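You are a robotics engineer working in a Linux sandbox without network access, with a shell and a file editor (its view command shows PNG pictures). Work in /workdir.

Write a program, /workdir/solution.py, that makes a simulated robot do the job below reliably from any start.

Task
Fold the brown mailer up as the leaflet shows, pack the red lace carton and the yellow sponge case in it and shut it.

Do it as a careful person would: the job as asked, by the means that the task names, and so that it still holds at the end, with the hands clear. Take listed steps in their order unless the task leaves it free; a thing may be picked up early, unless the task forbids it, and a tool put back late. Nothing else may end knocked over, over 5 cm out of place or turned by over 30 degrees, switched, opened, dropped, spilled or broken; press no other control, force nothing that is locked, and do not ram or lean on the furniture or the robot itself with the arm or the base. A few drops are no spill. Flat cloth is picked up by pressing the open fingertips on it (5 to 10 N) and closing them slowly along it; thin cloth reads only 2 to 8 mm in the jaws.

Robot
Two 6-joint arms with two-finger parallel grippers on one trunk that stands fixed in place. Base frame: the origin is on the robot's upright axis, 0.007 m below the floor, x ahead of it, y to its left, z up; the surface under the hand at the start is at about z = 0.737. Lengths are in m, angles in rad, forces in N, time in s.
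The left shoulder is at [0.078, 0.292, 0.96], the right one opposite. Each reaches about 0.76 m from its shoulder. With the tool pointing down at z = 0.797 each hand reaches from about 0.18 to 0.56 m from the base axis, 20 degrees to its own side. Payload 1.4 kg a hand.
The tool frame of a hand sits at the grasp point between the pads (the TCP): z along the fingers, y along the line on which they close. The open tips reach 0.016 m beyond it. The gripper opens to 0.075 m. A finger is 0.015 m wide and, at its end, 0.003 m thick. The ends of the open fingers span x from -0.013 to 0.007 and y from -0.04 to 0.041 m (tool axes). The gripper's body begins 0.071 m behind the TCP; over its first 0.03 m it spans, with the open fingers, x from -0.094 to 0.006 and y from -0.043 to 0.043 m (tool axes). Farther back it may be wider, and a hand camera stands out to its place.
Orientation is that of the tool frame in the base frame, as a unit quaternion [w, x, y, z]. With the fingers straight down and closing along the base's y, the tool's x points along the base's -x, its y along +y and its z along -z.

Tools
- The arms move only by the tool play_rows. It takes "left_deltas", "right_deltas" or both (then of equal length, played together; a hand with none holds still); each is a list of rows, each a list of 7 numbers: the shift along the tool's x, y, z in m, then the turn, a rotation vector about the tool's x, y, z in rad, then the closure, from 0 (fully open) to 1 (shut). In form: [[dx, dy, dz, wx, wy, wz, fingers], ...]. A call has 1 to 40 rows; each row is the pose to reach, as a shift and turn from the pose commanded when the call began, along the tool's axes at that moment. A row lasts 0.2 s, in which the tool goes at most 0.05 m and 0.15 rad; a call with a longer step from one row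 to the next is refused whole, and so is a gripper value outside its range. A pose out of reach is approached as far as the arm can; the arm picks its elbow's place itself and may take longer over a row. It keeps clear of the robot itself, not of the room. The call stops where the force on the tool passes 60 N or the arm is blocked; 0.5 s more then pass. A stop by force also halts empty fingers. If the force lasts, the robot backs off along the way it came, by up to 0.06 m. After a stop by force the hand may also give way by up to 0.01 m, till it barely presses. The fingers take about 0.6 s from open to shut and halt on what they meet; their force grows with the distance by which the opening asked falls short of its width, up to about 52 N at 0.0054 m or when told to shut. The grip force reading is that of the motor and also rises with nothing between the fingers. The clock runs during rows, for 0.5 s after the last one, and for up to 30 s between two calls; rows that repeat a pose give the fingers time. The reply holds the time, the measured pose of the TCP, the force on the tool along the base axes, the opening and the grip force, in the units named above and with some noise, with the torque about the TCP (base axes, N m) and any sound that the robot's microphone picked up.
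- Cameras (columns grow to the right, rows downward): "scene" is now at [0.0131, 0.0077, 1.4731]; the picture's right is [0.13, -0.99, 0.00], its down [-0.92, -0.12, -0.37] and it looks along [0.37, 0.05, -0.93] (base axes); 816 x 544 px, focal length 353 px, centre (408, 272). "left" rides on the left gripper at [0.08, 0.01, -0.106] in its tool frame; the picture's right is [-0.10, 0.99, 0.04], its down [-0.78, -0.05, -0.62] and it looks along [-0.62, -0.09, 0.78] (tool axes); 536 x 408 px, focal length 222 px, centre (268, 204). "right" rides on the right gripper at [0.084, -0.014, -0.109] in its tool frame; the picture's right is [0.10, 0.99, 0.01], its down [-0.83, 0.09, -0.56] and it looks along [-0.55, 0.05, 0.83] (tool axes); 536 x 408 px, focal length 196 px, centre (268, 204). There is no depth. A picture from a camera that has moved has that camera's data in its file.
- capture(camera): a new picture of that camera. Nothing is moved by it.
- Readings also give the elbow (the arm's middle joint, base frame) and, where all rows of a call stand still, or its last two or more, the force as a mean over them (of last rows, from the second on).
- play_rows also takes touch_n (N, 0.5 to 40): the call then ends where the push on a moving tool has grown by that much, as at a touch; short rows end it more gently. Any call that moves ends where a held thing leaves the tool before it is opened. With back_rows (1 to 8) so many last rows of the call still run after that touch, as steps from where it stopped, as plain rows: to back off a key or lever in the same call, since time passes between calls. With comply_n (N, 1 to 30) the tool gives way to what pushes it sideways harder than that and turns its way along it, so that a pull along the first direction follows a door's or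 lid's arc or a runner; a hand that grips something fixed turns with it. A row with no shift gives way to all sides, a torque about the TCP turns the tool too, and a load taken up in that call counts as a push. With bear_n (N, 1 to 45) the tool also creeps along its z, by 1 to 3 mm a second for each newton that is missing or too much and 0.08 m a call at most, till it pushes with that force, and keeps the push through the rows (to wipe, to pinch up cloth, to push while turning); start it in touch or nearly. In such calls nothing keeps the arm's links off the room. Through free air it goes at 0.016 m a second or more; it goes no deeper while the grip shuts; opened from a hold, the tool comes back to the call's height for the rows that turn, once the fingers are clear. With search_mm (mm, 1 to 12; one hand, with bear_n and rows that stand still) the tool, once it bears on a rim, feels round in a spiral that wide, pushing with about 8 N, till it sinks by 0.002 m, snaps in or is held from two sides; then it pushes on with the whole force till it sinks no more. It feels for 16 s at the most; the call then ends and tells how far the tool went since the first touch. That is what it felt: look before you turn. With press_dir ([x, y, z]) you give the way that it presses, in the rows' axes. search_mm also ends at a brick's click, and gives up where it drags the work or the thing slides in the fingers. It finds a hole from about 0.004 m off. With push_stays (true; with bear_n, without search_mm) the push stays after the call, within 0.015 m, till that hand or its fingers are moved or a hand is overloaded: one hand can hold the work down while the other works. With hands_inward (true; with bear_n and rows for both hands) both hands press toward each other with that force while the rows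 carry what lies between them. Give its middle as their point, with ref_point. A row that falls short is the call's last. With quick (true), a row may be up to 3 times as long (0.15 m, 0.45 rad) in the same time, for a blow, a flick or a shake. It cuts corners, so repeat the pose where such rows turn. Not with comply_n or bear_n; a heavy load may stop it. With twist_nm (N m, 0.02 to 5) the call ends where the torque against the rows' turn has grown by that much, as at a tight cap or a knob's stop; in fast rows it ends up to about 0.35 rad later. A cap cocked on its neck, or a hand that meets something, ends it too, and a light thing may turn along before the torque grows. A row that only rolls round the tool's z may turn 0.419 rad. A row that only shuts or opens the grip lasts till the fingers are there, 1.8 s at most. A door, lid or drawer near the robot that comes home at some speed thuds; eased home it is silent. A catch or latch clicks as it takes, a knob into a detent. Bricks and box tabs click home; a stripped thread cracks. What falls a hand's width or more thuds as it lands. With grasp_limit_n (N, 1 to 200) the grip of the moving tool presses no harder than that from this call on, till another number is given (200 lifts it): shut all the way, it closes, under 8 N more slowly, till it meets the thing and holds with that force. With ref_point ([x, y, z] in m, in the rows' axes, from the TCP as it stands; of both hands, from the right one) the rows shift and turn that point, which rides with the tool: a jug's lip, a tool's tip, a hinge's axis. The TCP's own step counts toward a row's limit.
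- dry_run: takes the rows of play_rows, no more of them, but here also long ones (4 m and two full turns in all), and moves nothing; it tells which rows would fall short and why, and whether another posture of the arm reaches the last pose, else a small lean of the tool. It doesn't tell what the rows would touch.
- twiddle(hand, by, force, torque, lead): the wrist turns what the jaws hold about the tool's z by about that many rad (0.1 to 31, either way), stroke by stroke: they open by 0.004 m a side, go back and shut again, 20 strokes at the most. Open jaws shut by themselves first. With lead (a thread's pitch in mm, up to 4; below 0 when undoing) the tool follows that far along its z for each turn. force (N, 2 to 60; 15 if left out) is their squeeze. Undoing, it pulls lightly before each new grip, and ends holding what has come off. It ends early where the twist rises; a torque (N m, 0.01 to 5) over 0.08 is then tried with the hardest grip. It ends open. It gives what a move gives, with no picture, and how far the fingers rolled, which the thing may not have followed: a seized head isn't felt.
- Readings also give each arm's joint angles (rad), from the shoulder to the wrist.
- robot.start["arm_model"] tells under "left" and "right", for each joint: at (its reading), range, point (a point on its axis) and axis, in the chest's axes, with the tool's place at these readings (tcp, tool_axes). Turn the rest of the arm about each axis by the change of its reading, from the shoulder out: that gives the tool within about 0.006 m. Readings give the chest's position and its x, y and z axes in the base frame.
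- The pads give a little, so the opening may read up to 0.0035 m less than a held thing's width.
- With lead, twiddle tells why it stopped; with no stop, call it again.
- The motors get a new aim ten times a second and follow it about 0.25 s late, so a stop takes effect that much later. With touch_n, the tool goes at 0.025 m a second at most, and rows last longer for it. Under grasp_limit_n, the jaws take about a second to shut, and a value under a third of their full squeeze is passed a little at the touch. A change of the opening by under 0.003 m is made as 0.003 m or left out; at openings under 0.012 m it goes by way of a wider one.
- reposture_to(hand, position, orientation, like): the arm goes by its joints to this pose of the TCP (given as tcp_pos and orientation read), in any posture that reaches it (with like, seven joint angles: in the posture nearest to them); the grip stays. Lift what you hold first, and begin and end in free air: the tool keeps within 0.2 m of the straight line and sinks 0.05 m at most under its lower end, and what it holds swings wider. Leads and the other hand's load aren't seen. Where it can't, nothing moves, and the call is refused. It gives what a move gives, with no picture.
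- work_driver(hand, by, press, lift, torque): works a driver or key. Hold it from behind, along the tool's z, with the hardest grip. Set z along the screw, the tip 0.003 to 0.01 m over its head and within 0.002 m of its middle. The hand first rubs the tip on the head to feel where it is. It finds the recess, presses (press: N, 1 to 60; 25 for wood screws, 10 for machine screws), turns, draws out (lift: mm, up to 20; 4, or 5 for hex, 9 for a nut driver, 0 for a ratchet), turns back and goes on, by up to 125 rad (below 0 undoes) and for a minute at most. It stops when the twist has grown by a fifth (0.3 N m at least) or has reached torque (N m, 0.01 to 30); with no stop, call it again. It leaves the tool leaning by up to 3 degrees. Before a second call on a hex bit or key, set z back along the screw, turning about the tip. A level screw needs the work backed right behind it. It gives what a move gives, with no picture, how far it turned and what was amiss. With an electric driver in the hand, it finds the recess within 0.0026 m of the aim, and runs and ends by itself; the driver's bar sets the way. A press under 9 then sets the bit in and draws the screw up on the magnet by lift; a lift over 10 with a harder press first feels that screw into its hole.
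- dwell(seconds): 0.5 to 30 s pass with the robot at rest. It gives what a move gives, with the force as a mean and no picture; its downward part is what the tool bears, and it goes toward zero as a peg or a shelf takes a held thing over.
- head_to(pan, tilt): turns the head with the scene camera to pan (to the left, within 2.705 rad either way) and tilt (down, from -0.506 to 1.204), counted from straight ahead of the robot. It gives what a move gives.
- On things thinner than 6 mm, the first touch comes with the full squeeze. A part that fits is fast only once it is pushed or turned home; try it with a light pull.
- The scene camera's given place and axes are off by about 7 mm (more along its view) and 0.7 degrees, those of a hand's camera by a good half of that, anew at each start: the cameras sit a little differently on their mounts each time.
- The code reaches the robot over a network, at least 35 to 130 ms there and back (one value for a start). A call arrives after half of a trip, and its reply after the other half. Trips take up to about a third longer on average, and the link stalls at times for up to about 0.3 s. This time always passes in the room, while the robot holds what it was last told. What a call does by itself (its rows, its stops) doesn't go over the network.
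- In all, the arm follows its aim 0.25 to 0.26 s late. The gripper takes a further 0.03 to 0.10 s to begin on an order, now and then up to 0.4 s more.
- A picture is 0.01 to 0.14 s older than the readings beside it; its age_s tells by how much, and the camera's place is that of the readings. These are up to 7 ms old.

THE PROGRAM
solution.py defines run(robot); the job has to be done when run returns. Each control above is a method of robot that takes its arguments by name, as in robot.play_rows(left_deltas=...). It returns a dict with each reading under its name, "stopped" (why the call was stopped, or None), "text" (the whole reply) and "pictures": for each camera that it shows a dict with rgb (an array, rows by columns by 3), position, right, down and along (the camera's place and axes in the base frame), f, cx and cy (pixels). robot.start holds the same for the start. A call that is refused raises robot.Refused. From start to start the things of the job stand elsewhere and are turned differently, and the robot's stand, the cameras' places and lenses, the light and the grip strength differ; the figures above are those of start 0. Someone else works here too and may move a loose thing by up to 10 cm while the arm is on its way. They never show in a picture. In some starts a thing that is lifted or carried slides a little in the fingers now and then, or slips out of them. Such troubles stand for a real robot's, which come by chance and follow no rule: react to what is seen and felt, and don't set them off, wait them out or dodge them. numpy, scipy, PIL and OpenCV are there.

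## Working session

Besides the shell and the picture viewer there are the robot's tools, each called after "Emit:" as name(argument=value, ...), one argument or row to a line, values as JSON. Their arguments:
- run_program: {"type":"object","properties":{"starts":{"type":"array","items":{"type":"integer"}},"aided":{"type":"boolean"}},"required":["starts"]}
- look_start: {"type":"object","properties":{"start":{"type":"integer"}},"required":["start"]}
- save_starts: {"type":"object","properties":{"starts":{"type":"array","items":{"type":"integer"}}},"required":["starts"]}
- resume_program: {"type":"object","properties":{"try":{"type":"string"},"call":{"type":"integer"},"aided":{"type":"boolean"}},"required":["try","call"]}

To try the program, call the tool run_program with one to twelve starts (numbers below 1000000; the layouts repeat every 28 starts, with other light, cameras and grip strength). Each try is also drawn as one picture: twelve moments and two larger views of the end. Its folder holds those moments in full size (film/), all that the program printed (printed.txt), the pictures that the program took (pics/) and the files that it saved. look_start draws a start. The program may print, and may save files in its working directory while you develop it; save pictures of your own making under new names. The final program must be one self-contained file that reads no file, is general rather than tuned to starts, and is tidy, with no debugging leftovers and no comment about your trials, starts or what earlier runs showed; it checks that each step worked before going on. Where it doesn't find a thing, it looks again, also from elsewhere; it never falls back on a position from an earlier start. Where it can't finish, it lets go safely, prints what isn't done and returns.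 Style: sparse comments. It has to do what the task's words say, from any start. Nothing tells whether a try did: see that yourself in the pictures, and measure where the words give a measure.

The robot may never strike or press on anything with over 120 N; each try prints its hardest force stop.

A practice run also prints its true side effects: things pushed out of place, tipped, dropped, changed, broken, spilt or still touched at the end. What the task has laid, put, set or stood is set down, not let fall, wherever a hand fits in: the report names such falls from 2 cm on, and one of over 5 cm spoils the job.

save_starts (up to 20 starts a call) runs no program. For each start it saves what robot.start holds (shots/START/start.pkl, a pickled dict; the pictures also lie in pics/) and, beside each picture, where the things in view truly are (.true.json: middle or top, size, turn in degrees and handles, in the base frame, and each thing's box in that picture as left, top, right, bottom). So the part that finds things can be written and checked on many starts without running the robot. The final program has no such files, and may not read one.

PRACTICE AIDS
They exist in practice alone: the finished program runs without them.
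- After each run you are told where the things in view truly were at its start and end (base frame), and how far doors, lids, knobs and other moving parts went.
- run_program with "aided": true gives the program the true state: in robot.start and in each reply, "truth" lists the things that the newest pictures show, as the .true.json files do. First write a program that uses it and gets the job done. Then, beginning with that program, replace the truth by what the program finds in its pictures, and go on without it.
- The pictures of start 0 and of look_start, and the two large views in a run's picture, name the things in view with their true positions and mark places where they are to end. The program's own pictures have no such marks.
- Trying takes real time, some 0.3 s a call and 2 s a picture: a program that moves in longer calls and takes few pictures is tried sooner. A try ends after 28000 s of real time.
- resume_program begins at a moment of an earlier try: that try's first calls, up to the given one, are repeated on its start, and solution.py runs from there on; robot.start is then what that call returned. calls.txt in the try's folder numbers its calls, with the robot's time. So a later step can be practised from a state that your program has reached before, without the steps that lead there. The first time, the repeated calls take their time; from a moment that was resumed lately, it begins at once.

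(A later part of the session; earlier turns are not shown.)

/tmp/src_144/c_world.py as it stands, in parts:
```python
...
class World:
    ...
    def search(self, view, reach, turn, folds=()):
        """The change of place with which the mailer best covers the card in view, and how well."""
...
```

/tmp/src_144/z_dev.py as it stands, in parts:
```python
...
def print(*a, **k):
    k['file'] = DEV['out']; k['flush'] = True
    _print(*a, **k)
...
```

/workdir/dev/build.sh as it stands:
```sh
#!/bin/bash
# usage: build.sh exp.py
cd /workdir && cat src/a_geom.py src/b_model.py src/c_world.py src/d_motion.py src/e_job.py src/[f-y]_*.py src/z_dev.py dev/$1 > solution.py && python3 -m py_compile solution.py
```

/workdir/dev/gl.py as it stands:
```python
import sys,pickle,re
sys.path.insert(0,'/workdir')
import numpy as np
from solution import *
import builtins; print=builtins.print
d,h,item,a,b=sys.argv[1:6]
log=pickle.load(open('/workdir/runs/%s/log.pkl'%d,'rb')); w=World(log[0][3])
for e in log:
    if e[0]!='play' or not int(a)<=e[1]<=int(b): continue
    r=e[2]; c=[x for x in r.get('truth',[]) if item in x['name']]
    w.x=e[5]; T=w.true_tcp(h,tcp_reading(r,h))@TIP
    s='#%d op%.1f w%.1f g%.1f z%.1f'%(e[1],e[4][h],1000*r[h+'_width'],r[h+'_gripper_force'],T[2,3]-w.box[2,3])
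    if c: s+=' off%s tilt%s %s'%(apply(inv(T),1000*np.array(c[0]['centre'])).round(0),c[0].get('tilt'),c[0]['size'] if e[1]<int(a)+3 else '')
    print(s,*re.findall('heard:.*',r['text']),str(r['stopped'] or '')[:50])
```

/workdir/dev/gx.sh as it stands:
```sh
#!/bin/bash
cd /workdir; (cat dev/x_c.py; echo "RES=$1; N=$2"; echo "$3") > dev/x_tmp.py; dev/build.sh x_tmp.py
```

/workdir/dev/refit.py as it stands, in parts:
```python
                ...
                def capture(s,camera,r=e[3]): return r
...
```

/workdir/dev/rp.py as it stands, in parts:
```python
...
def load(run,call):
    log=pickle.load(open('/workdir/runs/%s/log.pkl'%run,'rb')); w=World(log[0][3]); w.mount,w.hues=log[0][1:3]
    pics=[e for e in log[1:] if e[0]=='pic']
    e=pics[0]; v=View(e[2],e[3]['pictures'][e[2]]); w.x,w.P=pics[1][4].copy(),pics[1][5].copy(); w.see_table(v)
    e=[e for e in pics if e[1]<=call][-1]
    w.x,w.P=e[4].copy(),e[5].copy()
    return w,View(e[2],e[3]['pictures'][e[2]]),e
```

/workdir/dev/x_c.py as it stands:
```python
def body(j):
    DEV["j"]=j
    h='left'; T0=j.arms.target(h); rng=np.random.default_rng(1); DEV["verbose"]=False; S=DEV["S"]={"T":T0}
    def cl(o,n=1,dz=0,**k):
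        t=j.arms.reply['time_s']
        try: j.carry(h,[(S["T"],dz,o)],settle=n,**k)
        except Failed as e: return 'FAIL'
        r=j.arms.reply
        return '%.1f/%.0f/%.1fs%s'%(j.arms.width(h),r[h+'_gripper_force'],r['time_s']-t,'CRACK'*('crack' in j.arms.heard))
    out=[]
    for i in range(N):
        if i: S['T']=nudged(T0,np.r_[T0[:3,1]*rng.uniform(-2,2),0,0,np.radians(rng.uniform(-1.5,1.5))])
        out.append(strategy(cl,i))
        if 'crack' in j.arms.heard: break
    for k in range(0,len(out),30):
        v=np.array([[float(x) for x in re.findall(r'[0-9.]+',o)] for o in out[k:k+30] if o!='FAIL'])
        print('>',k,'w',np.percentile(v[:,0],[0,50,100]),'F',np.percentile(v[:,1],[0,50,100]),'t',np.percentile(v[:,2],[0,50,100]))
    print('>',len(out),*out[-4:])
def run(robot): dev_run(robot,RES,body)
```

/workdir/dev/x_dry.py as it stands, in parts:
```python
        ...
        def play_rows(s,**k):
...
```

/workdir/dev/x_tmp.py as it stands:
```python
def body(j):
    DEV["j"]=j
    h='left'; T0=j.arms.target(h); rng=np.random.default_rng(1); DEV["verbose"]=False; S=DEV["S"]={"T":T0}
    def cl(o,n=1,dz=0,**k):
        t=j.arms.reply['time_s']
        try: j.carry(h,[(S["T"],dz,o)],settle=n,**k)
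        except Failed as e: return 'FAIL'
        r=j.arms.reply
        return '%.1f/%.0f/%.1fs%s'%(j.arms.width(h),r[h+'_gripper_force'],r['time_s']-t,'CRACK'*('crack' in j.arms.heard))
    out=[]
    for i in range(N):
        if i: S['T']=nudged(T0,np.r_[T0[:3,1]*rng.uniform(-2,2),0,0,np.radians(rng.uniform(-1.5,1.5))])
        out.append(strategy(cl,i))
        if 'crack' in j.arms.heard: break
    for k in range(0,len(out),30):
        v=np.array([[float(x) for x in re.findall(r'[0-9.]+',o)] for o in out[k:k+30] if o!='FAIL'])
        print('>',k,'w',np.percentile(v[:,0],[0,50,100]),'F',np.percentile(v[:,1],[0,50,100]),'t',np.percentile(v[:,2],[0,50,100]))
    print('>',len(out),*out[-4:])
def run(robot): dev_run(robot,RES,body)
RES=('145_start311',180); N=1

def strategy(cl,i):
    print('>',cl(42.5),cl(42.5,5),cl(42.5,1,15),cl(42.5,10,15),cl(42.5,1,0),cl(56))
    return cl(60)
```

Emit:
resume_program(
  try="145_start311",
  call=180,
)

```text
start 311: the program ran to its end; ended at 426 s after 7 calls; force stops 0; side effects: none; picture: runs/146_start311/film.png
truly, at the start (base frame, m): brown mailer middle [0.34, -0.049, 0.731], turned -82.0 degrees; red lace carton middle [0.35, 0.299, 0.739], turned -67.0 degrees; brown mailer inside top [0.344, -0.049, 0.733], turned -82.0 degrees; yellow sponge case middle [0.362, -0.417, 0.739], turned -63.0 degrees; brown mailer right outer wall middle [0.36, -0.188, 0.731], turned to 0.0 degrees (shut 90.0, open 0.0); brown mailer right wall top middle [0.365, -0.222, 0.731], turned to 0.0 degrees (shut 90.0, open 0.0); brown mailer right inner wall middle [0.37, -0.256, 0.731], turned to 0.0 degrees (shut 90.0, open 0.0); brown mailer right front ear middle [0.264, -0.197, 0.731], turned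 to -0.0 degrees (shut 90.0, open 0.0); brown mailer right back ear middle [0.455, -0.168, 0.731], turned to 0.0 degrees (shut 90.0, open 0.0); brown mailer left front ear middle [0.224, 0.07, 0.731], turned to -0.0 degrees (shut 90.0, open 0.0); brown mailer left outer wall middle [0.319, 0.089, 0.731], turned to 0.0 degrees (shut 90.0, open 0.0); brown mailer left wall top middle [0.314, 0.124, 0.731], turned to 0.0 degrees (shut 90.0, open 0.0); brown mailer front wall middle [0.243, -0.064, 0.731], turned to 0.0 degrees (shut 90.0, open 0.0); brown mailer left inner wall middle [0.309, 0.158, 0.731], turned to 0.0 degrees (shut 90.0, open 0.0); brown mailer back wall middle [0.437, -0.035, 0.731], turned to -0.0 degrees (shut 90.0, open 0.0); brown mailer left back ear middle [0.416, 0.098, 0.731], turned to 0.0 degrees (shut 90.0, open 0.0)
truly, at the end (base frame, m): brown mailer middle [0.392, -0.03, 0.731], turned -86.0 degrees; red lace carton middle [0.347, 0.298, 0.739], turned -67.0 degrees; brown mailer inside top [0.396, -0.029, 0.733], turned -86.0 degrees; yellow sponge case middle [0.362, -0.417, 0.739], turned -63.0 degrees; brown mailer left outer wall middle [0.385, 0.079, 0.763], turned to 89.6 degrees (shut 90.0, open 0.0); brown mailer left front ear middle [0.348, 0.073, 0.762], turned to 89.6 degrees (shut 90.0, open 0.0); brown mailer left wall top middle [0.385, 0.075, 0.794], turned to 89.1 degrees (shut 90.0, open 0.0); brown mailer left inner wall middle [0.385, 0.072, 0.763], turned to 90.2 degrees (shut 90.0, open 0.0); brown mailer left back ear middle [0.422, 0.078, 0.762], turned to 89.6 degrees (shut 90.0, open 0.0); brown mailer left lid wing middle [0.453, 0.095, 0.861], turned to 0.0 degrees (shut 90.0, open 0.0); brown mailer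 right front ear middle [0.361, -0.137, 0.762], turned to 89.6 degrees (shut 90.0, open 0.0); brown mailer right wall top middle [0.398, -0.135, 0.794], turned to 90.2 degrees (shut 90.0, open 0.0); brown mailer right lid wing middle [0.468, -0.146, 0.861], turned to 0.3 degrees (shut 90.0, open 0.0); brown mailer right outer wall middle [0.399, -0.138, 0.763], turned to 89.6 degrees (shut 90.0, open 0.0); brown mailer right inner wall middle [0.398, -0.131, 0.763], turned to 89.1 degrees (shut 90.0, open 0.0); brown mailer front wall middle [0.325, -0.034, 0.763], turned to 88.8 degrees (shut 90.0, open 0.0)
truly, parts that move: brown mailer right outer wall turns from 90 (shut) to 0 (open) degrees: 0 at the start, 0 to 90.4 on the way, 89.6 at the end; brown mailer right wall top turns from 90 (shut) to 0 (open) degrees: 0 at the start, 0 to 99.1 on the way, 90.2 at the end; brown mailer right inner wall turns from 90 (shut) to 0 (open) degrees: 0 at the start, 0 to 110.2 on the way, 89.1 at the end; brown mailer right front ear turns from 90 (shut) to 0 (open) degrees: -0 at the start, -27.9 to 147.3 on the way, 89.6 at the end; brown mailer right back ear turns from 90 (shut) to 0 (open) degrees: 0 at the start, 0 to 147.2 on the way, 89.6 at the end; brown mailer left front ear turns from 90 (shut) to 0 (open) degrees: -0 at the start, -27.9 to 148.3 on the way, 89.6 at the end; brown mailer left outer wall turns from 90 (shut) to 0 (open) degrees: 0 at the start, -0.2 to 90.3 on the way, 89.6 at the end; brown mailer left wall top turns from 90 (shut) to 0 (open) degrees: 0 at the start, 0 to 97.6 on the way, 89.1 at the end
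```

```bash
cd /workdir && grep '^>' runs/146_start311/log.txt | head -1
```

```text
> 43.8/13/2.0s 43.8/13/1.8s 43.8/13/1.0s 43.8/13/2.8s 43.8/13/1.0s 55.8/0/1.2s
```

```bash
cd /workdir && for r in 128_start20 129_start285 114_start0 134_start152 072_start10 078_start25 078_start26; do echo $r $(grep -m1 -o '^#[0-9]*' runs/$r/log.txt) $(grep -m1 crack runs/$r/log.txt | cut -c1-5); done; python3 dev/gl.py 128_start20 left 'lace carton' 176 181 | cut -c1-60;  python3 dev/gl.py 129_start285 left 'lace carton' 181 186 | cut -c1-60; dev/gx.sh "('128_start20',180)" 1 "
def strategy(cl,i):
    o=[]
    for k in range(25):
        o.append(cl(42.5)); cl(56)
        if 'CRACK' in o[-1]: break
    print('>',*o)
    return cl(60)
"
```

```text
128_start20 #181 #181
129_start285 #186 #186
114_start0 #172 #187
134_start152 #580 #580
072_start10 #1 #191
078_start25 #1 #173
078_start26 #1 #183
#176 op75.0 w75.1 g0.0 z162.6 off[ 35.  -4. 149.] tilt0 [0.1
#177 op75.0 w75.1 g0.2 z87.5 off[45. -7. 65.] tilt0 [0.11, 0
#179 op75.0 w75.1 g0.1 z8.4 off[ 8. -7. -5.] tilt0  
#180 op56.0 w56.0 g0.1 z8.0 off[ 7. -7. -6.] tilt0  
#181 op44.0 w44.1 g0.0 z8.2 off[ 8. -5. -6.] tilt0  heard: c
#181 op75.0 w75.0 g0.0 z87.7 off[45.  4. 65.] tilt0 [0.11, 0
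#183 op75.0 w75.0 g0.1 z30.3 off[21.  5. 13.] tilt0 [0.11, 0
#184 op75.0 w75.0 g0.1 z8.6 off[10.  6. -6.] tilt0  
#185 op56.0 w56.0 g0.0 z8.3 off[10.  6. -6.] tilt0  
#186 op44.0 w43.7 g0.0 z8.5 off[10.  6. -6.] tilt0  heard: c
```

Emit:
resume_program(
  try="128_start20",
  call=180,
)

```text
start 20: the program ran to its end; ended at 401 s after 4 calls; force stops 0; side effects: lace carton broken; picture: runs/147_start20/film.png
truly, at the start (base frame, m): brown mailer middle [0.396, -0.014, 0.724], turned -110.0 degrees; red lace carton middle [0.453, 0.365, 0.731], turned -95.0 degrees; brown mailer inside top [0.399, -0.015, 0.725], turned -110.0 degrees; yellow sponge case middle [0.417, -0.395, 0.731], turned 54.0 degrees; brown mailer right wall top middle [0.336, -0.178, 0.724], turned to 0.0 degrees (shut 90.0, open 0.0); brown mailer right inner wall middle [0.324, -0.21, 0.724], turned to 0.0 degrees (shut 90.0, open 0.0); brown mailer right outer wall middle [0.348, -0.145, 0.724], turned to 0.0 degrees (shut 90.0, open 0.0); brown mailer right back ear middle [0.44, -0.174, 0.724], turned to 0.0 degrees (shut 90.0, open 0.0); brown mailer left front ear middle [0.351, 0.146, 0.724], turned to -0.0 degrees (shut 90.0, open 0.0); brown mailer right front ear middle [0.259, -0.107, 0.724], turned to -0.0 degrees (shut 90.0, open 0.0); brown mailer front wall middle [0.304, 0.02, 0.724], turned to 0.0 degrees (shut 90.0, open 0.0); brown mailer left outer wall middle [0.444, 0.118, 0.724], turned to 0.0 degrees (shut 90.0, open 0.0); brown mailer left wall top middle [0.456, 0.15, 0.724], turned to 0.0 degrees (shut 90.0, open 0.0); brown mailer left inner wall middle [0.468, 0.183, 0.724], turned to 0.0 degrees (shut 90.0, open 0.0); brown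 mailer right lid wing middle [0.538, -0.194, 0.724], turned to 0.0 degrees (shut 90.0, open 0.0); brown mailer back wall middle [0.488, -0.048, 0.724], turned to -0.0 degrees (shut 90.0, open 0.0)
truly, at the end (base frame, m): brown mailer middle [0.38, 0.002, 0.724], turned -88.0 degrees; red lace carton middle [0.451, 0.365, 0.731], turned -96.0 degrees; brown mailer inside top [0.384, 0.002, 0.725], turned -88.0 degrees; yellow sponge case middle [0.417, -0.395, 0.731], turned 54.0 degrees; brown mailer left back ear middle [0.413, 0.109, 0.754], turned to 89.6 degrees (shut 90.0, open 0.0); brown mailer left lid wing middle [0.444, 0.126, 0.853], turned to 0.1 degrees (shut 90.0, open 0.0); brown mailer left outer wall middle [0.376, 0.111, 0.755], turned to 89.6 degrees (shut 90.0, open 0.0); brown mailer left wall top middle [0.376, 0.107, 0.787], turned to 91.1 degrees (shut 90.0, open 0.0); brown mailer left inner wall middle [0.376, 0.104, 0.755], turned to 88.2 degrees (shut 90.0, open 0.0); brown mailer left front ear middle [0.339, 0.106, 0.754], turned to 89.6 degrees (shut 90.0, open 0.0); lace holder middle [0.778, 0.301, 0.729], turned -96.0 degrees; brown mailer right wall top middle [0.385, -0.103, 0.787], turned to 91.3 degrees (shut 90.0, open 0.0); brown mailer right front ear middle [0.348, -0.104, 0.754], turned to 89.6 degrees (shut 90.0, open 0.0); brown mailer right lid wing middle [0.454, -0.115, 0.853], turned to 0.0 degrees (shut 90.0, open 0.0); brown mailer back wall middle [0.447, 0.005, 0.755], turned to 89.0 degrees (shut 90.0, open 0.0); brown mailer right outer wall middle [0.385, -0.106, 0.755], turned to 89.6 degrees (shut 90.0, open 0.0)
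truly, parts that move: brown mailer right wall top turns from 90 (shut) to 0 (open) degrees: 0 at the start, 0 to 99.1 on the way, 91.3 at the end; brown mailer right inner wall turns from 90 (shut) to 0 (open) degrees: 0 at the start, 0 to 106.5 on the way, 88 at the end; brown mailer right outer wall turns from 90 (shut) to 0 (open) degrees: 0 at the start, -0.4 to 90.4 on the way, 89.6 at the end; brown mailer right back ear turns from 90 (shut) to 0 (open) degrees: 0 at the start, 0 to 147.2 on the way, 89.6 at the end; brown mailer left front ear turns from 90 (shut) to 0 (open) degrees: -0 at the start, -50 to 151.3 on the way, 89.6 at the end; brown mailer right front ear turns from 90 (shut) to 0 (open) degrees: -0 at the start, -50 to 146.3 on the way, 89.6 at the end; brown mailer front wall turns from 90 (shut) to 0 (open) degrees: 0 at the start, 0 to 152.4 on the way, 88.1 at the end; brown mailer left outer wall turns from 90 (shut) to 0 (open) degrees: 0 at the start, -0.3 to 90.4 on the way, 89.6 at the end
```

```bash
cd /workdir && grep '^>' runs/147_start20/log.txt | head -1; sed -i "s/('128_start20',180)/('129_start285',185)/" solution.py
```

```text
> 42.8/0/2.6sCRACK
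```

Emit:
resume_program(
  try="129_start285",
  call=185,
)

```text
start 285: the program ran to its end; ended at 435 s after 4 calls; force stops 0; side effects: lace carton broken; picture: runs/148_start285/film.png
truly, at the start (base frame, m): brown mailer middle [0.338, -0.094, 0.727], turned -143.0 degrees; red lace carton middle [0.392, 0.267, 0.734], turned 66.0 degrees; brown mailer inside top [0.34, -0.097, 0.728], turned -143.0 degrees; yellow sponge case middle [0.331, -0.421, 0.734], turned 40.0 degrees; brown mailer left front ear middle [0.387, 0.065, 0.727], turned to -0.0 degrees (shut 90.0, open 0.0); brown mailer front wall middle [0.279, -0.016, 0.727], turned to 0.0 degrees (shut 90.0, open 0.0); brown mailer left outer wall middle [0.449, -0.009, 0.727], turned to 0.0 degrees (shut 90.0, open 0.0); brown mailer left wall top middle [0.477, 0.012, 0.727], turned to 0.0 degrees (shut 90.0, open 0.0); brown mailer right back ear middle [0.288, -0.252, 0.727], turned to 0.0 degrees (shut 90.0, open 0.0); brown mailer left inner wall middle [0.504, 0.032, 0.727], turned to 0.0 degrees (shut 90.0, open 0.0); brown mailer right lid wing middle [0.36, -0.323, 0.727], turned to 0.0 degrees (shut 90.0, open 0.0); brown mailer right outer wall middle [0.226, -0.178, 0.727], turned to 0.0 degrees (shut 90.0, open 0.0); brown mailer right wall top middle [0.198, -0.199, 0.727], turned to 0.0 degrees (shut 90.0, open 0.0); brown mailer right front ear middle [0.172, -0.098, 0.727], turned to -0.0 degrees (shut 90.0, open 0.0); brown mailer back wall middle [0.397, -0.172, 0.727], turned to -0.0 degrees (shut 90.0, open 0.0); brown mailer right inner wall middle [0.171, -0.22, 0.727], turned to 0.0 degrees (shut 90.0, open 0.0)
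truly, at the end (base frame, m): brown mailer middle [0.379, -0.065, 0.727], turned -92.0 degrees; red lace carton middle [0.393, 0.267, 0.734], turned 67.0 degrees; brown mailer inside top [0.383, -0.065, 0.728], turned -92.0 degrees; yellow sponge case middle [0.331, -0.421, 0.734], turned 40.0 degrees; brown mailer left outer wall middle [0.382, 0.043, 0.759], turned to 89.6 degrees (shut 90.0, open 0.0); brown mailer left back ear middle [0.419, 0.039, 0.758], turned to 89.6 degrees (shut 90.0, open 0.0); brown mailer left front ear middle [0.345, 0.041, 0.758], turned to 89.6 degrees (shut 90.0, open 0.0); brown mailer left inner wall middle [0.382, 0.036, 0.759], turned to 88.2 degrees (shut 90.0, open 0.0); brown mailer left wall top middle [0.382, 0.04, 0.79], turned to 91.1 degrees (shut 90.0, open 0.0); brown mailer left lid wing middle [0.451, 0.053, 0.857], turned to 0.4 degrees (shut 90.0, open 0.0); lace stud middle [0.638, 0.259, 0.742], turned -95.0 degrees; lace stud middle [0.642, 0.301, 0.742], turned -95.0 degrees; lace stud middle [0.646, 0.343, 0.742], turned -95.0 degrees; lace holder middle [0.669, 0.256, 0.732], turned -95.0 degrees; brown mailer right wall top middle [0.376, -0.17, 0.79], turned to 91.0 degrees (shut 90.0, open 0.0); brown mailer right front ear middle [0.339, -0.169, 0.758], turned to 89.6 degrees (shut 90.0, open 0.0)
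truly, parts that move: brown mailer left front ear turns from 90 (shut) to 0 (open) degrees: -0 at the start, -27.9 to 148.9 on the way, 89.6 at the end; brown mailer front wall turns from 90 (shut) to 0 (open) degrees: 0 at the start, 0 to 146.6 on the way, 89.1 at the end; brown mailer left outer wall turns from 90 (shut) to 0 (open) degrees: 0 at the start, -0.1 to 90.4 on the way, 89.6 at the end; brown mailer left wall top turns from 90 (shut) to 0 (open) degrees: 0 at the start, 0 to 99 on the way, 91.1 at the end; brown mailer right back ear turns from 90 (shut) to 0 (open) degrees: 0 at the start, 0 to 150.6 on the way, 89.6 at the end; brown mailer left inner wall turns from 90 (shut) to 0 (open) degrees: 0 at the start, 0 to 110.9 on the way, 88.2 at the end; brown mailer right lid wing turns from 90 (shut) to 0 (open) degrees: 0 at the start, 0 to 0 on the way, 0 at the end; brown mailer right outer wall turns from 90 (shut) to 0 (open) degrees: 0 at the start, 0 to 90.4 on the way, 89.6 at the end
```

```bash
cd /workdir && grep '^>' runs/148_start285/log.txt | head -1
```

```text
> 42.2/1/3.0sCRACK
```

```bash
cd /workdir && python3 - <<'E'
import glob,pickle,re,numpy as np
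out=[]
for d in sorted(glob.glob('/workdir/runs/*_start*')):
    k=int(d.split('/')[-1][:3])
    if not 46<k<79: continue
    try: t=open(d+'/log.txt').read(); log=pickle.load(open(d+'/log.pkl','rb')); first=int(re.search(r'#(\d+)',t)[1])
    except Exception: continue
    pl=[e for e in log if e[0]=='play' and e[1]>=first]
    g=['%.0f>%.1f/%.0f/%.1fs%s'%(e[4]['left'],1000*e[2]['left_width'],e[2]['left_gripper_force'],e[2]['time_s']-p[2]['time_s'],'!'*('crack' in e[2]['text'])) for p,e in zip(pl,pl[1:]) if p[4]['left']>50 and e[4]['left']<1 and 0.034<e[2]['left_width']<0.05]
    if g: out.append(d.split('/')[-1].replace('_start','_')+' '+' '.join(g[:4]))
print('; '.join(out))
for k in (130,121):
    log=pickle.load(open(glob.glob('/workdir/runs/%d_*'%k)[0]+'/log.pkl','rb')); pl=[e for e in log if e[0]=='play' and e[1]>175]
    print(k,' '.join('%.1f/%.0f/%.1f'%(1000*e[2]['left_width'],e[2]['left_gripper_force'],e[2]['time_s']-p[2]['time_s']) for p,e in zip(pl,pl[1:]) if e[4]['left']<1 and e[2]['left_width']>0.03)[:300])
E
```

```text
049_13 0>44.9/11/4.3s; 056_13 0>44.9/11/4.0s; 060_5 0>45.6/11/4.1s; 060_8 0>45.4/9/4.0s; 062_24 0>45.1/12/4.0s 0>45.1/13/4.0s; 062_8 0>45.1/12/4.0s; 065_0 0>38.5/5/4.2s! 0>37.0/5/4.4s 0>37.0/6/4.6s 0>38.3/0/2.8s; 065_22 0>44.9/13/4.1s; 065_23 0>44.9/12/4.1s; 065_4 0>45.3/11/4.0s; 065_5 0>45.5/12/4.1s; 066_0 0>43.1/4/4.7s 0>41.8/4/4.9s!; 067_0 0>40.7/5/4.1s 0>40.7/4/3.9s 0>40.7/4/3.9s 0>40.7/5/3.9s; 068_0 0>44.7/4/4.9s 0>45.3/2/4.8s; 072_10 0>39.8/4/4.9s!; 072_6 0>45.4/2/4.7s 0>44.8/4/4.8s; 078_9 0>48.0/0/2.4s 0>44.5/0/2.6s
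130 45.8/3/2.4 46.0/2/2.5 44.8/5/2.7 43.7/6/2.6 43.9/6/2.7 44.3/2/2.6 44.1/4/2.6 43.9/6/2.6 44.3/2/2.7 43.3/6/2.9 43.9/2/2.7 43.5/4/2.8 43.5/6/2.6 43.5/5/2.7 43.1/6/2.9 42.9/6/2.8 43.5/3/2.7 43.1/4/2.7 42.9/6/2.7 42.8/6/2.9 43.3/3/2.7 42.8/7/2.8 42.9/6/2.6 43.1/2/2.6 42.6/6/2.8 42.9/2/2.6 42.6/6/2.9 42.
121 45.0/6/2.6 45.0/6/2.6 45.0/6/2.6 42.7/6/3.1 41.8/6/2.5
```

```bash
cd /workdir && cat > solution.py <<'E'
def show(r):
    print(r.get('time_s'), r.get('right_tcp_pos'), r.get('right_width'), r.get('right_gripper_force'), r.get('stopped'), [(t['centre'],t['tilt'],t['yaw']) for t in r.get('truth',[]) if 'sponge case' in t['name']])
def run(robot):
    show(robot.start)
    show(robot.capture(camera='right'))
    robot.capture(camera='scene')
    show(robot.dwell(seconds=5))
E
```

```text
(no output)
```

Emit:
resume_program(
  try="144_start312",
  call=307,
  aided=true,
)

```text
start 312: the program ran to its end; ended at 648 s after 3 calls; force stops 0; side effects: shine sponge is still touched; picture: runs/149_start312/film.png
truly, at the start (base frame, m): brown mailer middle [0.458, -0.063, 0.737], turned -123.0 degrees; red lace carton middle [0.506, 0.242, 0.744], turned 134.0 degrees; brown mailer inside top [0.461, -0.065, 0.738], turned -123.0 degrees; yellow sponge case middle [0.483, -0.385, 0.744], turned 100.0 degrees; brown mailer right inner wall middle [0.344, -0.239, 0.737], turned to 0.0 degrees (shut 90.0, open 0.0); brown mailer right wall top middle [0.362, -0.21, 0.737], turned to 0.0 degrees (shut 90.0, open 0.0); brown mailer left front ear middle [0.45, 0.103, 0.737], turned to -0.0 degrees (shut 90.0, open 0.0); brown mailer right outer wall middle [0.381, -0.18, 0.737], turned to 0.0 degrees (shut 90.0, open 0.0)
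truly, at the end (base frame, m): brown mailer middle [0.437, -0.092, 0.737], turned -99.0 degrees; red lace carton middle [0.452, -0.055, 0.747], turned 172.0 degrees; brown mailer inside top [0.441, -0.093, 0.738], turned -99.0 degrees; yellow sponge case middle [0.39, -0.28, 0.822], turned -9.0 degrees; brown mailer right wall top middle [0.421, -0.196, 0.8], turned to 90.4 degrees (shut 90.0, open 0.0); brown mailer right outer wall middle [0.42, -0.2, 0.769], turned to 89.6 degrees (shut 90.0, open 0.0); brown mailer right front ear middle [0.384, -0.191, 0.768], turned to 89.6 degrees (shut 90.0, open 0.0); brown mailer right inner wall middle [0.421, -0.193, 0.769], turned to 89.0 degrees (shut 90.0, open 0.0); brown mailer right lid wing middle [0.487, -0.222, 0.867], turned to -0.0 degrees (shut 90.0, open 0.0); brown mailer front wall middle [0.371, -0.082, 0.768], turned to 89.2 degrees (shut 90.0, open 0.0); brown mailer lid middle [0.505, -0.103, 0.865], turned to -1.1 degrees (shut 90.0, open 0.0); brown mailer back wall middle [0.503, -0.103, 0.769], turned to 89.2 degrees (shut 90.0, open 0.0); brown mailer tuck flap middle [0.508, -0.103, 0.958], turned to -0.0 degrees (shut 90.0, open 0.0); brown mailer left wall top middle [0.453, 0.012, 0.8], turned to 91.2 degrees (shut 90.0, open 0.0); brown mailer left inner wall middle [0.452, 0.008, 0.769], turned to 88.2 degrees (shut 90.0, open 0.0); brown mailer left front ear middle [0.416, 0.017, 0.768], turned to 89.6 degrees (shut 90.0, open 0.0)
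truly, parts that move: brown mailer right inner wall turns from 90 (shut) to 0 (open) degrees: 0 at the start, -0.1 to 110.6 on the way, 89 at the end; brown mailer right wall top turns from 90 (shut) to 0 (open) degrees: 0 at the start, -0.1 to 99.4 on the way, 90.4 at the end; brown mailer left front ear turns from 90 (shut) to 0 (open) degrees: -0 at the start, -70.4 to 147.6 on the way, 89.6 at the end; brown mailer right outer wall turns from 90 (shut) to 0 (open) degrees: 0 at the start, 0 to 90.4 on the way, 89.6 at the end; brown mailer right back ear turns from 90 (shut) to 0 (open) degrees: 0 at the start, 0 to 144.6 on the way, 89.6 at the end; brown mailer right front ear turns from 90 (shut) to 0 (open) degrees: -0 at the start, -70.4 to 148.4 on the way, 89.6 at the end; brown mailer right lid wing turns from 90 (shut) to 0 (open) degrees: 0 at the start, 0 to 0 on the way, -0 at the end; brown mailer back wall turns from 90 (shut) to 0 (open) degrees: -0 at the start, -1 to 89.2 on the way, 89.2 at the end
642.3 [0.3837, -0.2813, 0.8281] 0.0475 7.9 None [([0.39, -0.28, 0.822], 0, -9.0)]
None None None None None [([0.39, -0.28, 0.822], 0, -9.0)]
648.0 [0.3836, -0.2808, 0.8282] 0.0475 8.8 None [([0.39, -0.28, 0.822], 0, -9.0)]
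```

```bash
cd /workdir && ls runs/149_start312/pics | tail -4; python3 - <<'E'
import glob,pickle,re,numpy as np
n=s=0
for d in sorted(glob.glob('/workdir/runs/*_start*')):
    k=int(d.split('/')[-1][:3])
    if not (80<k<106 or k in (136,137,138,139,140,141,142,145)): continue
    try: t=open(d+'/log.txt').read(); log=pickle.load(open(d+'/log.pkl','rb')); first=int(re.search(r'#(\d+)',t)[1])
    except Exception: continue
    pl=[e for e in log if e[0]=='play' and e[1]>=first]; o=[]
    for h in ('left','right'):
        t0=None
        for p,e in zip(pl,pl[1:]):
            if 55<p[4][h]<59 and 42<e[4][h]<47 and e[2][h+'_gripper_force']>1.8: t0=e[2]['time_s']; n+=1; f=e[2][h+'_gripper_force']; p0=np.array(e[2][h+'_tcp_pos'])
            if t0 and 42<e[4][h]<47 and 'left the tool' in str(e[2]['stopped']):
                s+=1; q=np.array(e[2][h+'_tcp_pos'])-p0; o.append('%s f%.0f +%.1fs d%.0f z%.0f g%.0f'%(h[0],f,e[2]['time_s']-t0,1000*np.linalg.norm(q[:2]),1000*q[2],e[2][h+'_gripper_force']))
    if o: print(d.split('/')[-1],' | '.join(o))
print(n,s)
E
```

```text
355_right.json
355_right.png
356_scene.json
356_scene.png
089_start121 l f51 +0.0s d0 z0 g51
099_start142 l f47 +0.0s d0 z0 g47
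105_start156 r f9 +1.1s d1 z14 g0
73 3
```

```bash
cd /workdir && cat > solution.py <<'E'
import numpy as np
from scipy.spatial.transform import Rotation
OP=46.3
def show(r):
    print(r.get('time_s'), r.get('right_tcp_pos'), r.get('right_width'), r.get('right_gripper_force'), str(r.get('stopped'))[:70], [(t['centre'],t['tilt'],t['yaw']) for t in r.get('truth',[]) if 'sponge case' in t['name']], 'crack' in r['text'])
def run(robot):
    c=1-OP/75
    show(robot.play_rows(right_deltas=[[0,0,0,0,0,0,c]]*2))
    for k in range(8):
        s=(-1,1)[k%2]
        r=robot.play_rows(right_deltas=[[0,s*0.024*i,0,0,0,0,c] for i in range(1,7)]); show(r)
        if r['stopped']: break
E
```

```text
(no output)
```

Emit:
resume_program(
  try="144_start312",
  call=307,
  aided=true,
)

```text
start 312: the program ran to its end; ended at 645 s after 2 calls; force stops 0; side effects: shine sponge was dropped, not set down; yellow sponge case was let fall 8 cm into its place; picture: runs/150_start312/film.png
truly, at the start (base frame, m): brown mailer middle [0.458, -0.063, 0.737], turned -123.0 degrees; red lace carton middle [0.506, 0.242, 0.744], turned 134.0 degrees; brown mailer inside top [0.461, -0.065, 0.738], turned -123.0 degrees; yellow sponge case middle [0.483, -0.385, 0.744], turned 100.0 degrees; brown mailer right inner wall middle [0.344, -0.239, 0.737], turned to 0.0 degrees (shut 90.0, open 0.0); brown mailer right wall top middle [0.362, -0.21, 0.737], turned to 0.0 degrees (shut 90.0, open 0.0); brown mailer left front ear middle [0.45, 0.103, 0.737], turned to -0.0 degrees (shut 90.0, open 0.0); brown mailer right outer wall middle [0.381, -0.18, 0.737], turned to 0.0 degrees (shut 90.0, open 0.0)
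truly, at the end (base frame, m): brown mailer middle [0.437, -0.092, 0.737], turned -99.0 degrees; red lace carton middle [0.452, -0.055, 0.747], turned 172.0 degrees; brown mailer inside top [0.441, -0.093, 0.738], turned -99.0 degrees; yellow sponge case middle [0.384, -0.379, 0.744], turned 1.0 degrees; brown mailer right lid wing middle [0.487, -0.222, 0.867], turned to -0.0 degrees (shut 90.0, open 0.0); brown mailer right wall top middle [0.421, -0.196, 0.8], turned to 90.4 degrees (shut 90.0, open 0.0); brown mailer right outer wall middle [0.42, -0.2, 0.769], turned to 89.6 degrees (shut 90.0, open 0.0); brown mailer right inner wall middle [0.421, -0.193, 0.769], turned to 89.0 degrees (shut 90.0, open 0.0); brown mailer front wall middle [0.371, -0.082, 0.768], turned to 89.2 degrees (shut 90.0, open 0.0); brown mailer lid middle [0.505, -0.103, 0.865], turned to -1.1 degrees (shut 90.0, open 0.0); brown mailer back wall middle [0.503, -0.103, 0.769], turned to 89.2 degrees (shut 90.0, open 0.0); brown mailer tuck flap middle [0.508, -0.103, 0.958], turned to -0.0 degrees (shut 90.0, open 0.0); brown mailer left wall top middle [0.453, 0.012, 0.8], turned to 91.2 degrees (shut 90.0, open 0.0); brown mailer left inner wall middle [0.452, 0.008, 0.769], turned to 88.2 degrees (shut 90.0, open 0.0); brown mailer left outer wall middle [0.453, 0.015, 0.769], turned to 89.6 degrees (shut 90.0, open 0.0); red t-shirt middle [0.794, -0.499, 0.767], its own corners (two of the hem, then the upper outer ends) [[0.715, -0.497, 0.737], [0.787, -0.495, 0.737], [0.834, -0.602, 0.737], [0.746, -0.418, 0.737]], the middle of its top edge [0.876, -0.529, 0.74], 20% lying open
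truly, parts that move: brown mailer right inner wall turns from 90 (shut) to 0 (open) degrees: 0 at the start, 0 to 89 on the way, 89 at the end; brown mailer right wall top turns from 90 (shut) to 0 (open) degrees: 0 at the start, 0 to 90.4 on the way, 90.4 at the end; brown mailer left front ear turns from 90 (shut) to 0 (open) degrees: -0 at the start, -0 to -0 on the way, -0 at the end; brown mailer right outer wall turns from 90 (shut) to 0 (open) degrees: 0 at the start, 0 to 89.6 on the way, 89.6 at the end; brown mailer right front ear turns from 90 (shut) to 0 (open) degrees: 89.6 at the start, 89.6 to 89.6 on the way, 89.6 at the end; brown mailer right lid wing turns from 90 (shut) to 0 (open) degrees: -0 at the start, -0 to -0 on the way, -0 at the end; brown mailer front wall turns from 90 (shut) to 0 (open) degrees: 89.2 at the start, 89.2 to 89.2 on the way, 89.2 at the end; brown mailer lid turns from 90 (shut) to 0 (open) degrees: -1.1 at the start, -1.1 to -1.1 on the way, -1.1 at the end
643.3 [0.3836, -0.2808, 0.8282] 0.0475 7.9 None [([0.39, -0.28, 0.822], 0, -9.0)] False
645.3 [0.3704, -0.4014, 0.8341] 0.045 0.1 stopped in row 6 (right hand): the held thing left the tool; the comma [([0.384, -0.379, 0.744], 0, 1.0)] False
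```

```bash
cd /workdir && sed -i 's/^OP=46.3/OP=43.2/' solution.py
```

```text
(no output)
```

Emit:
resume_program(
  try="144_start312",
  call=307,
  aided=true,
)

```text
start 312: the program ran to its end; ended at 657 s after 9 calls; force stops 0; side effects: shine sponge is still touched; picture: runs/151_start312/film.png
truly, at the start (base frame, m): brown mailer middle [0.458, -0.063, 0.737], turned -123.0 degrees; red lace carton middle [0.506, 0.242, 0.744], turned 134.0 degrees; brown mailer inside top [0.461, -0.065, 0.738], turned -123.0 degrees; yellow sponge case middle [0.483, -0.385, 0.744], turned 100.0 degrees; brown mailer right inner wall middle [0.344, -0.239, 0.737], turned to 0.0 degrees (shut 90.0, open 0.0); brown mailer right wall top middle [0.362, -0.21, 0.737], turned to 0.0 degrees (shut 90.0, open 0.0); brown mailer left front ear middle [0.45, 0.103, 0.737], turned to -0.0 degrees (shut 90.0, open 0.0); brown mailer right outer wall middle [0.381, -0.18, 0.737], turned to 0.0 degrees (shut 90.0, open 0.0)
truly, at the end (base frame, m): brown mailer middle [0.437, -0.092, 0.737], turned -99.0 degrees; red lace carton middle [0.452, -0.055, 0.747], turned 172.0 degrees; brown mailer inside top [0.441, -0.093, 0.738], turned -99.0 degrees; yellow sponge case middle [0.39, -0.279, 0.819], turned -9.0 degrees; brown mailer right wall top middle [0.421, -0.196, 0.8], turned to 90.4 degrees (shut 90.0, open 0.0); brown mailer right outer wall middle [0.42, -0.2, 0.769], turned to 89.6 degrees (shut 90.0, open 0.0); brown mailer right inner wall middle [0.421, -0.193, 0.769], turned to 89.0 degrees (shut 90.0, open 0.0); brown mailer right lid wing middle [0.487, -0.222, 0.867], turned to -0.0 degrees (shut 90.0, open 0.0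); brown mailer front wall middle [0.371, -0.082, 0.768], turned to 89.2 degrees (shut 90.0, open 0.0); brown mailer lid middle [0.505, -0.103, 0.865], turned to -1.1 degrees (shut 90.0, open 0.0); brown mailer back wall middle [0.503, -0.103, 0.769], turned to 89.2 degrees (shut 90.0, open 0.0); brown mailer tuck flap middle [0.508, -0.103, 0.958], turned to -0.0 degrees (shut 90.0, open 0.0); brown mailer left wall top middle [0.453, 0.012, 0.8], turned to 91.2 degrees (shut 90.0, open 0.0); brown mailer left inner wall middle [0.452, 0.008, 0.769], turned to 88.2 degrees (shut 90.0, open 0.0); brown mailer left outer wall middle [0.453, 0.015, 0.769], turned to 89.6 degrees (shut 90.0, open 0.0); brown mailer left lid wing middle [0.524, 0.016, 0.867], turned to 0.2 degrees (shut 90.0, open 0.0)
truly, parts that move: brown mailer right inner wall turns from 90 (shut) to 0 (open) degrees: 0 at the start, 0 to 89 on the way, 89 at the end; brown mailer right wall top turns from 90 (shut) to 0 (open) degrees: 0 at the start, 0 to 90.4 on the way, 90.4 at the end; brown mailer left front ear turns from 90 (shut) to 0 (open) degrees: -0 at the start, -0 to -0 on the way, -0 at the end; brown mailer right outer wall turns from 90 (shut) to 0 (open) degrees: 0 at the start, 0 to 89.6 on the way, 89.6 at the end; brown mailer right front ear turns from 90 (shut) to 0 (open) degrees: 89.6 at the start, 89.6 to 89.6 on the way, 89.6 at the end; brown mailer right lid wing turns from 90 (shut) to 0 (open) degrees: -0 at the start, -0 to -0 on the way, -0 at the end; brown mailer front wall turns from 90 (shut) to 0 (open) degrees: 89.2 at the start, 89.2 to 89.2 on the way, 89.2 at the end; brown mailer lid turns from 90 (shut) to 0 (open) degrees: -1.1 at the start, -1.1 to -1.1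 on the way, -1.1 at the end
643.3 [0.3833, -0.2808, 0.8281] 0.0471 40.7 None [([0.389, -0.28, 0.822], 0, -9.0)] False
645.0 [0.3672, -0.4244, 0.8344] 0.0471 40.6 None [([0.372, -0.436, 0.829], 3, -9.0)] False
646.8 [0.3843, -0.2814, 0.8265] 0.0471 41.0 None [([0.39, -0.28, 0.82], 0, -8.0)] False
648.6 [0.3669, -0.4256, 0.8339] 0.0471 40.9 None [([0.372, -0.437, 0.828], 3, -10.0)] False
650.3 [0.3807, -0.2809, 0.8255] 0.0471 41.2 None [([0.387, -0.28, 0.819], 0, -8.0)] False
652.1 [0.3657, -0.4208, 0.8335] 0.0471 40.9 None [([0.371, -0.433, 0.828], 3, -10.0)] False
653.8 [0.3832, -0.2793, 0.8251] 0.0471 40.2 None [([0.389, -0.278, 0.819], 0, -9.0)] False
655.6 [0.3676, -0.4231, 0.8355] 0.0471 41.0 None [([0.372, -0.435, 0.83], 3, -10.0)] False
657.4 [0.3837, -0.2804, 0.8254] 0.0471 40.8 None [([0.39, -0.279, 0.819], 0, -9.0)] False
```

```bash
cd /workdir && python3 - <<'E'
import glob,pickle,re,numpy as np
o=[];c=[]
for d in sorted(glob.glob('/workdir/runs/*_start*')):
    k=int(d.split('/')[-1][:3])
    if not (46<k<106 or k in (136,137,138,139,140,141,142,145)): continue
    try: t=open(d+'/log.txt').read(); log=pickle.load(open(d+'/log.pkl','rb')); first=int(re.search(r'#(\d+)',t)[1])
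    except Exception: continue
    pl=[e for e in log if e[0]=='play' and e[1]>=first]
    for h,L in (('right',o),('left',c)):
      for p,e in zip(pl,pl[1:]):
        if p[4][h]>55 and (e[4][h]<1 and h=='right' or 42<e[4][h]<47) and 0.041<e[2][h+'_width']<0.05 and e[2][h+'_gripper_force']>1.8: L.append((round(1000*e[2][h+'_width'],1),round(e[2][h+'_gripper_force']),int(d.split('start')[1])))
print(len(o),len({x[2] for x in o}),' '.join('%.1f/%d'%x[:2] for x in sorted(o)))
print(len(c),' '.join('%.1f/%d'%x[:2] for x in sorted(c)))
E
python3 - <<'E'
import cv2,numpy as np
for f,pts in (('350_scene',None),('352_right',None),('356_right',None),('360_right',None)):
    im=cv2.imread('/workdir/runs/144_start312/pics/%s.png'%f)
    print(f,im.shape)
a=cv2.imread('/workdir/runs/144_start312/pics/350_scene.png')[250:430,380:640]
b=cv2.imread('/workdir/runs/144_start312/pics/356_right.png')[40:220,200:460]
cv2.imwrite('/tmp/m.png',cv2.resize(np.hstack([a,b]),None,fx=2,fy=2))
im=cv2.imread('/workdir/runs/144_start312/pics/350_scene.png'); print(im[370:385,548:558].mean((0,1))[::-1], im[370:385,590:600].mean((0,1))[::-1], im[340:350,470:480].mean((0,1))[::-1])
E
sed -n '/^class View/,/^class Plan/p' src/a_geom.py src/b_model.py src/c_world.py | head -40; grep -n -A14 'def surfaces' src/c_world.py
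```

```text
66 50 44.0/2 47.3/6 47.3/8 47.3/8 47.3/8 47.3/9 47.3/12 47.3/12 47.3/12 47.3/14 47.4/7 47.4/8 47.4/8 47.4/8 47.4/8 47.4/9 47.4/10 47.4/14 47.4/14 47.5/8 47.5/8 47.5/8 47.5/8 47.5/9 47.5/9 47.5/9 47.5/10 47.5/14 47.5/15 47.6/6 47.6/6 47.6/7 47.6/9 47.6/9 47.6/10 47.6/10 47.6/10 47.6/11 47.6/12 47.6/13 47.6/14 47.6/16 47.7/6 47.7/10 47.7/10 47.7/10 47.7/11 47.7/11 47.7/12 47.7/12 47.8/8 47.8/10 47.8/10 47.8/10 47.8/11 47.8/11 47.8/14 47.8/15 47.9/9 47.9/10 47.9/10 47.9/11 47.9/12 48.0/5 48.0/10 48.2/12
53 42.8/3 43.4/9 43.4/9 43.7/9 44.2/5 44.3/6 44.3/6 44.5/9 44.5/46 44.5/51 44.6/45 44.8/10 44.8/10 44.9/5 44.9/9 44.9/9 44.9/47 45.0/6 45.0/6 45.0/10 45.0/12 45.1/7 45.1/8 45.1/10 45.1/11 45.1/11 45.1/13 45.2/6 45.2/7 45.2/7 45.2/10 45.2/10 45.2/11 45.2/11 45.2/12 45.2/12 45.3/6 45.3/8 45.3/11 45.4/2 45.4/3 45.4/7 45.4/8 45.5/2 45.5/3 45.5/7 45.5/12 45.6/3 45.7/4 45.8/4 45.8/5 45.9/2 45.9/2
350_scene (544, 816, 3)
352_right (408, 536, 3)
356_right (408, 536, 3)
360_right (408, 536, 3)
[46.04666667 41.36       36.12      ] [63.61333333 70.7        51.21333333] [193.05 147.23  95.2 ]
class View:
    def __init__(self, camera, picture):
        self.camera, self.reading = camera, camera_reading(picture)
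        self.f, self.centre = picture["f"], np.array([picture["cx"], picture["cy"]]) - 0.5
        self.rgb = np.asarray(picture["rgb"])
        self.size = np.array(self.rgb.shape[1::-1])
        self.red = cv2.GaussianBlur(self.rgb[..., 0].astype(np.float32), (0, 0), 0.6)
        logs = np.log(cv2.GaussianBlur(self.rgb.astype(np.float32), (0, 0), 0.8) + 3)
        self.warmth, self.blueness = logs[..., 0] - logs[..., 1], logs[..., 2] - logs[..., 1]

    def project(self, C, points):
        d = (points - C[:3, 3]) @ C[:3, :3]
        return self.centre + self.f * d[..., :2] / np.maximum(d[..., 2:], 1e-3)

    def shows(self, uv, margin=5):
        return ((uv > margin) & (uv < self.size - 1 - margin)).all(-1)


class Plan:
193:    def surfaces(self, view):
194-        """Which pixels show card and which the table's top."""
195-        if view.camera not in self.hues:
196-            level = view.warmth - np.percentile(view.warmth[view.red > 25], 6)
197-            return (level > 0.23) & (level < 0.75), level < 0.12
198-        card, table, blueness = self.hues[view.camera]
199-        share = (view.warmth - table) / (card - table)
200-        card = (share > 0.72) & (share < 1.7) & (abs(view.blueness - blueness + 0.07) < 0.24)
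201-        return card & self.over_table(view), (share < 0.3) & self.past_fingers(view)
202-
203-    def past_fingers(self, view):
204-        """Which pixels are not taken up by the camera's own open fingers."""
205-        if view.camera not in HANDS:
206-            return True
207-        corners = (view.project(self.mount[view.camera], FINGER * (1, s, 1)) for s in (-1, 1))
```

View /tmp/m.png

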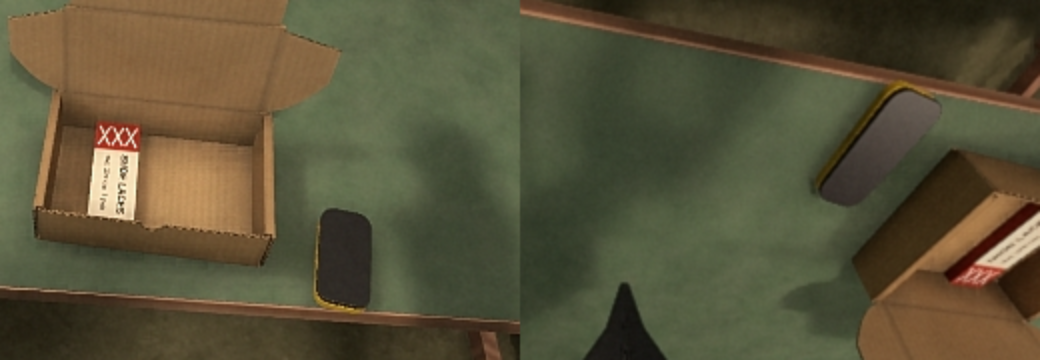

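```bash
cd /workdir; ls src dev; wc -l src/*; cat dev/final.sh dev/build.sh; diff -r src /tmp/src_144 && echo same
```

```text
dev:
ajar.py
backs.py
base0.py
both.sh
build.sh
call
cl.py
cmpmask.py
e1.py
e2.py
ears.py
earv.py
ed.py
ends.py
fake.py
final.sh
fit0.py
fit_004_start1.pkl
fit_004_start13.pkl
fit_005_start13.pkl
fit_005_start21.pkl
geo.py
gl.py
grips.py
grips2.py
grips3.py
grips4.py
gx.sh
inj
items.py
kin0.py
kin1.py
l2
layouts.py
lg
lidbias.py
log
mos.py
palm.py
picks.py
pv.py
reach.py
refit.py
res.sh
rp.py
scan2.py
scan3.py
show.py
side.py
strip.py
sum
t1.py
t2.py
t3.py
tk
tk.py
tops.py
util.py
x.py
x_c.py
x_dry.py
x_e.py
x_g.py
x_inj.py
x_p.py
x_r.py
x_res.py
x_tmp.py
x_tuck.py

src:
a_geom.py
b_model.py
c_world.py
d_motion.py
e_job.py
f_fold.py
g_pack.py
h_close.py
i_run.py
j_main.txt
z_dev.py
  169 src/a_geom.py
   97 src/b_model.py
  317 src/c_world.py
  109 src/d_motion.py
  169 src/e_job.py
  309 src/f_fold.py
   77 src/g_pack.py
  161 src/h_close.py
   55 src/i_run.py
   12 src/j_main.txt
  106 src/z_dev.py
 1581 total
#!/bin/bash
cd /workdir && cat src/[a-i]_*.py src/j_main.txt | grep -v '# DEV' > solution.py && python3 -m py_compile solution.py && wc solution.py
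#!/bin/bash
# usage: build.sh exp.py
cd /workdir && cat src/a_geom.py src/b_model.py src/c_world.py src/d_motion.py src/e_job.py src/[f-y]_*.py src/z_dev.py dev/$1 > solution.py && python3 -m py_compile solution.py
same
```

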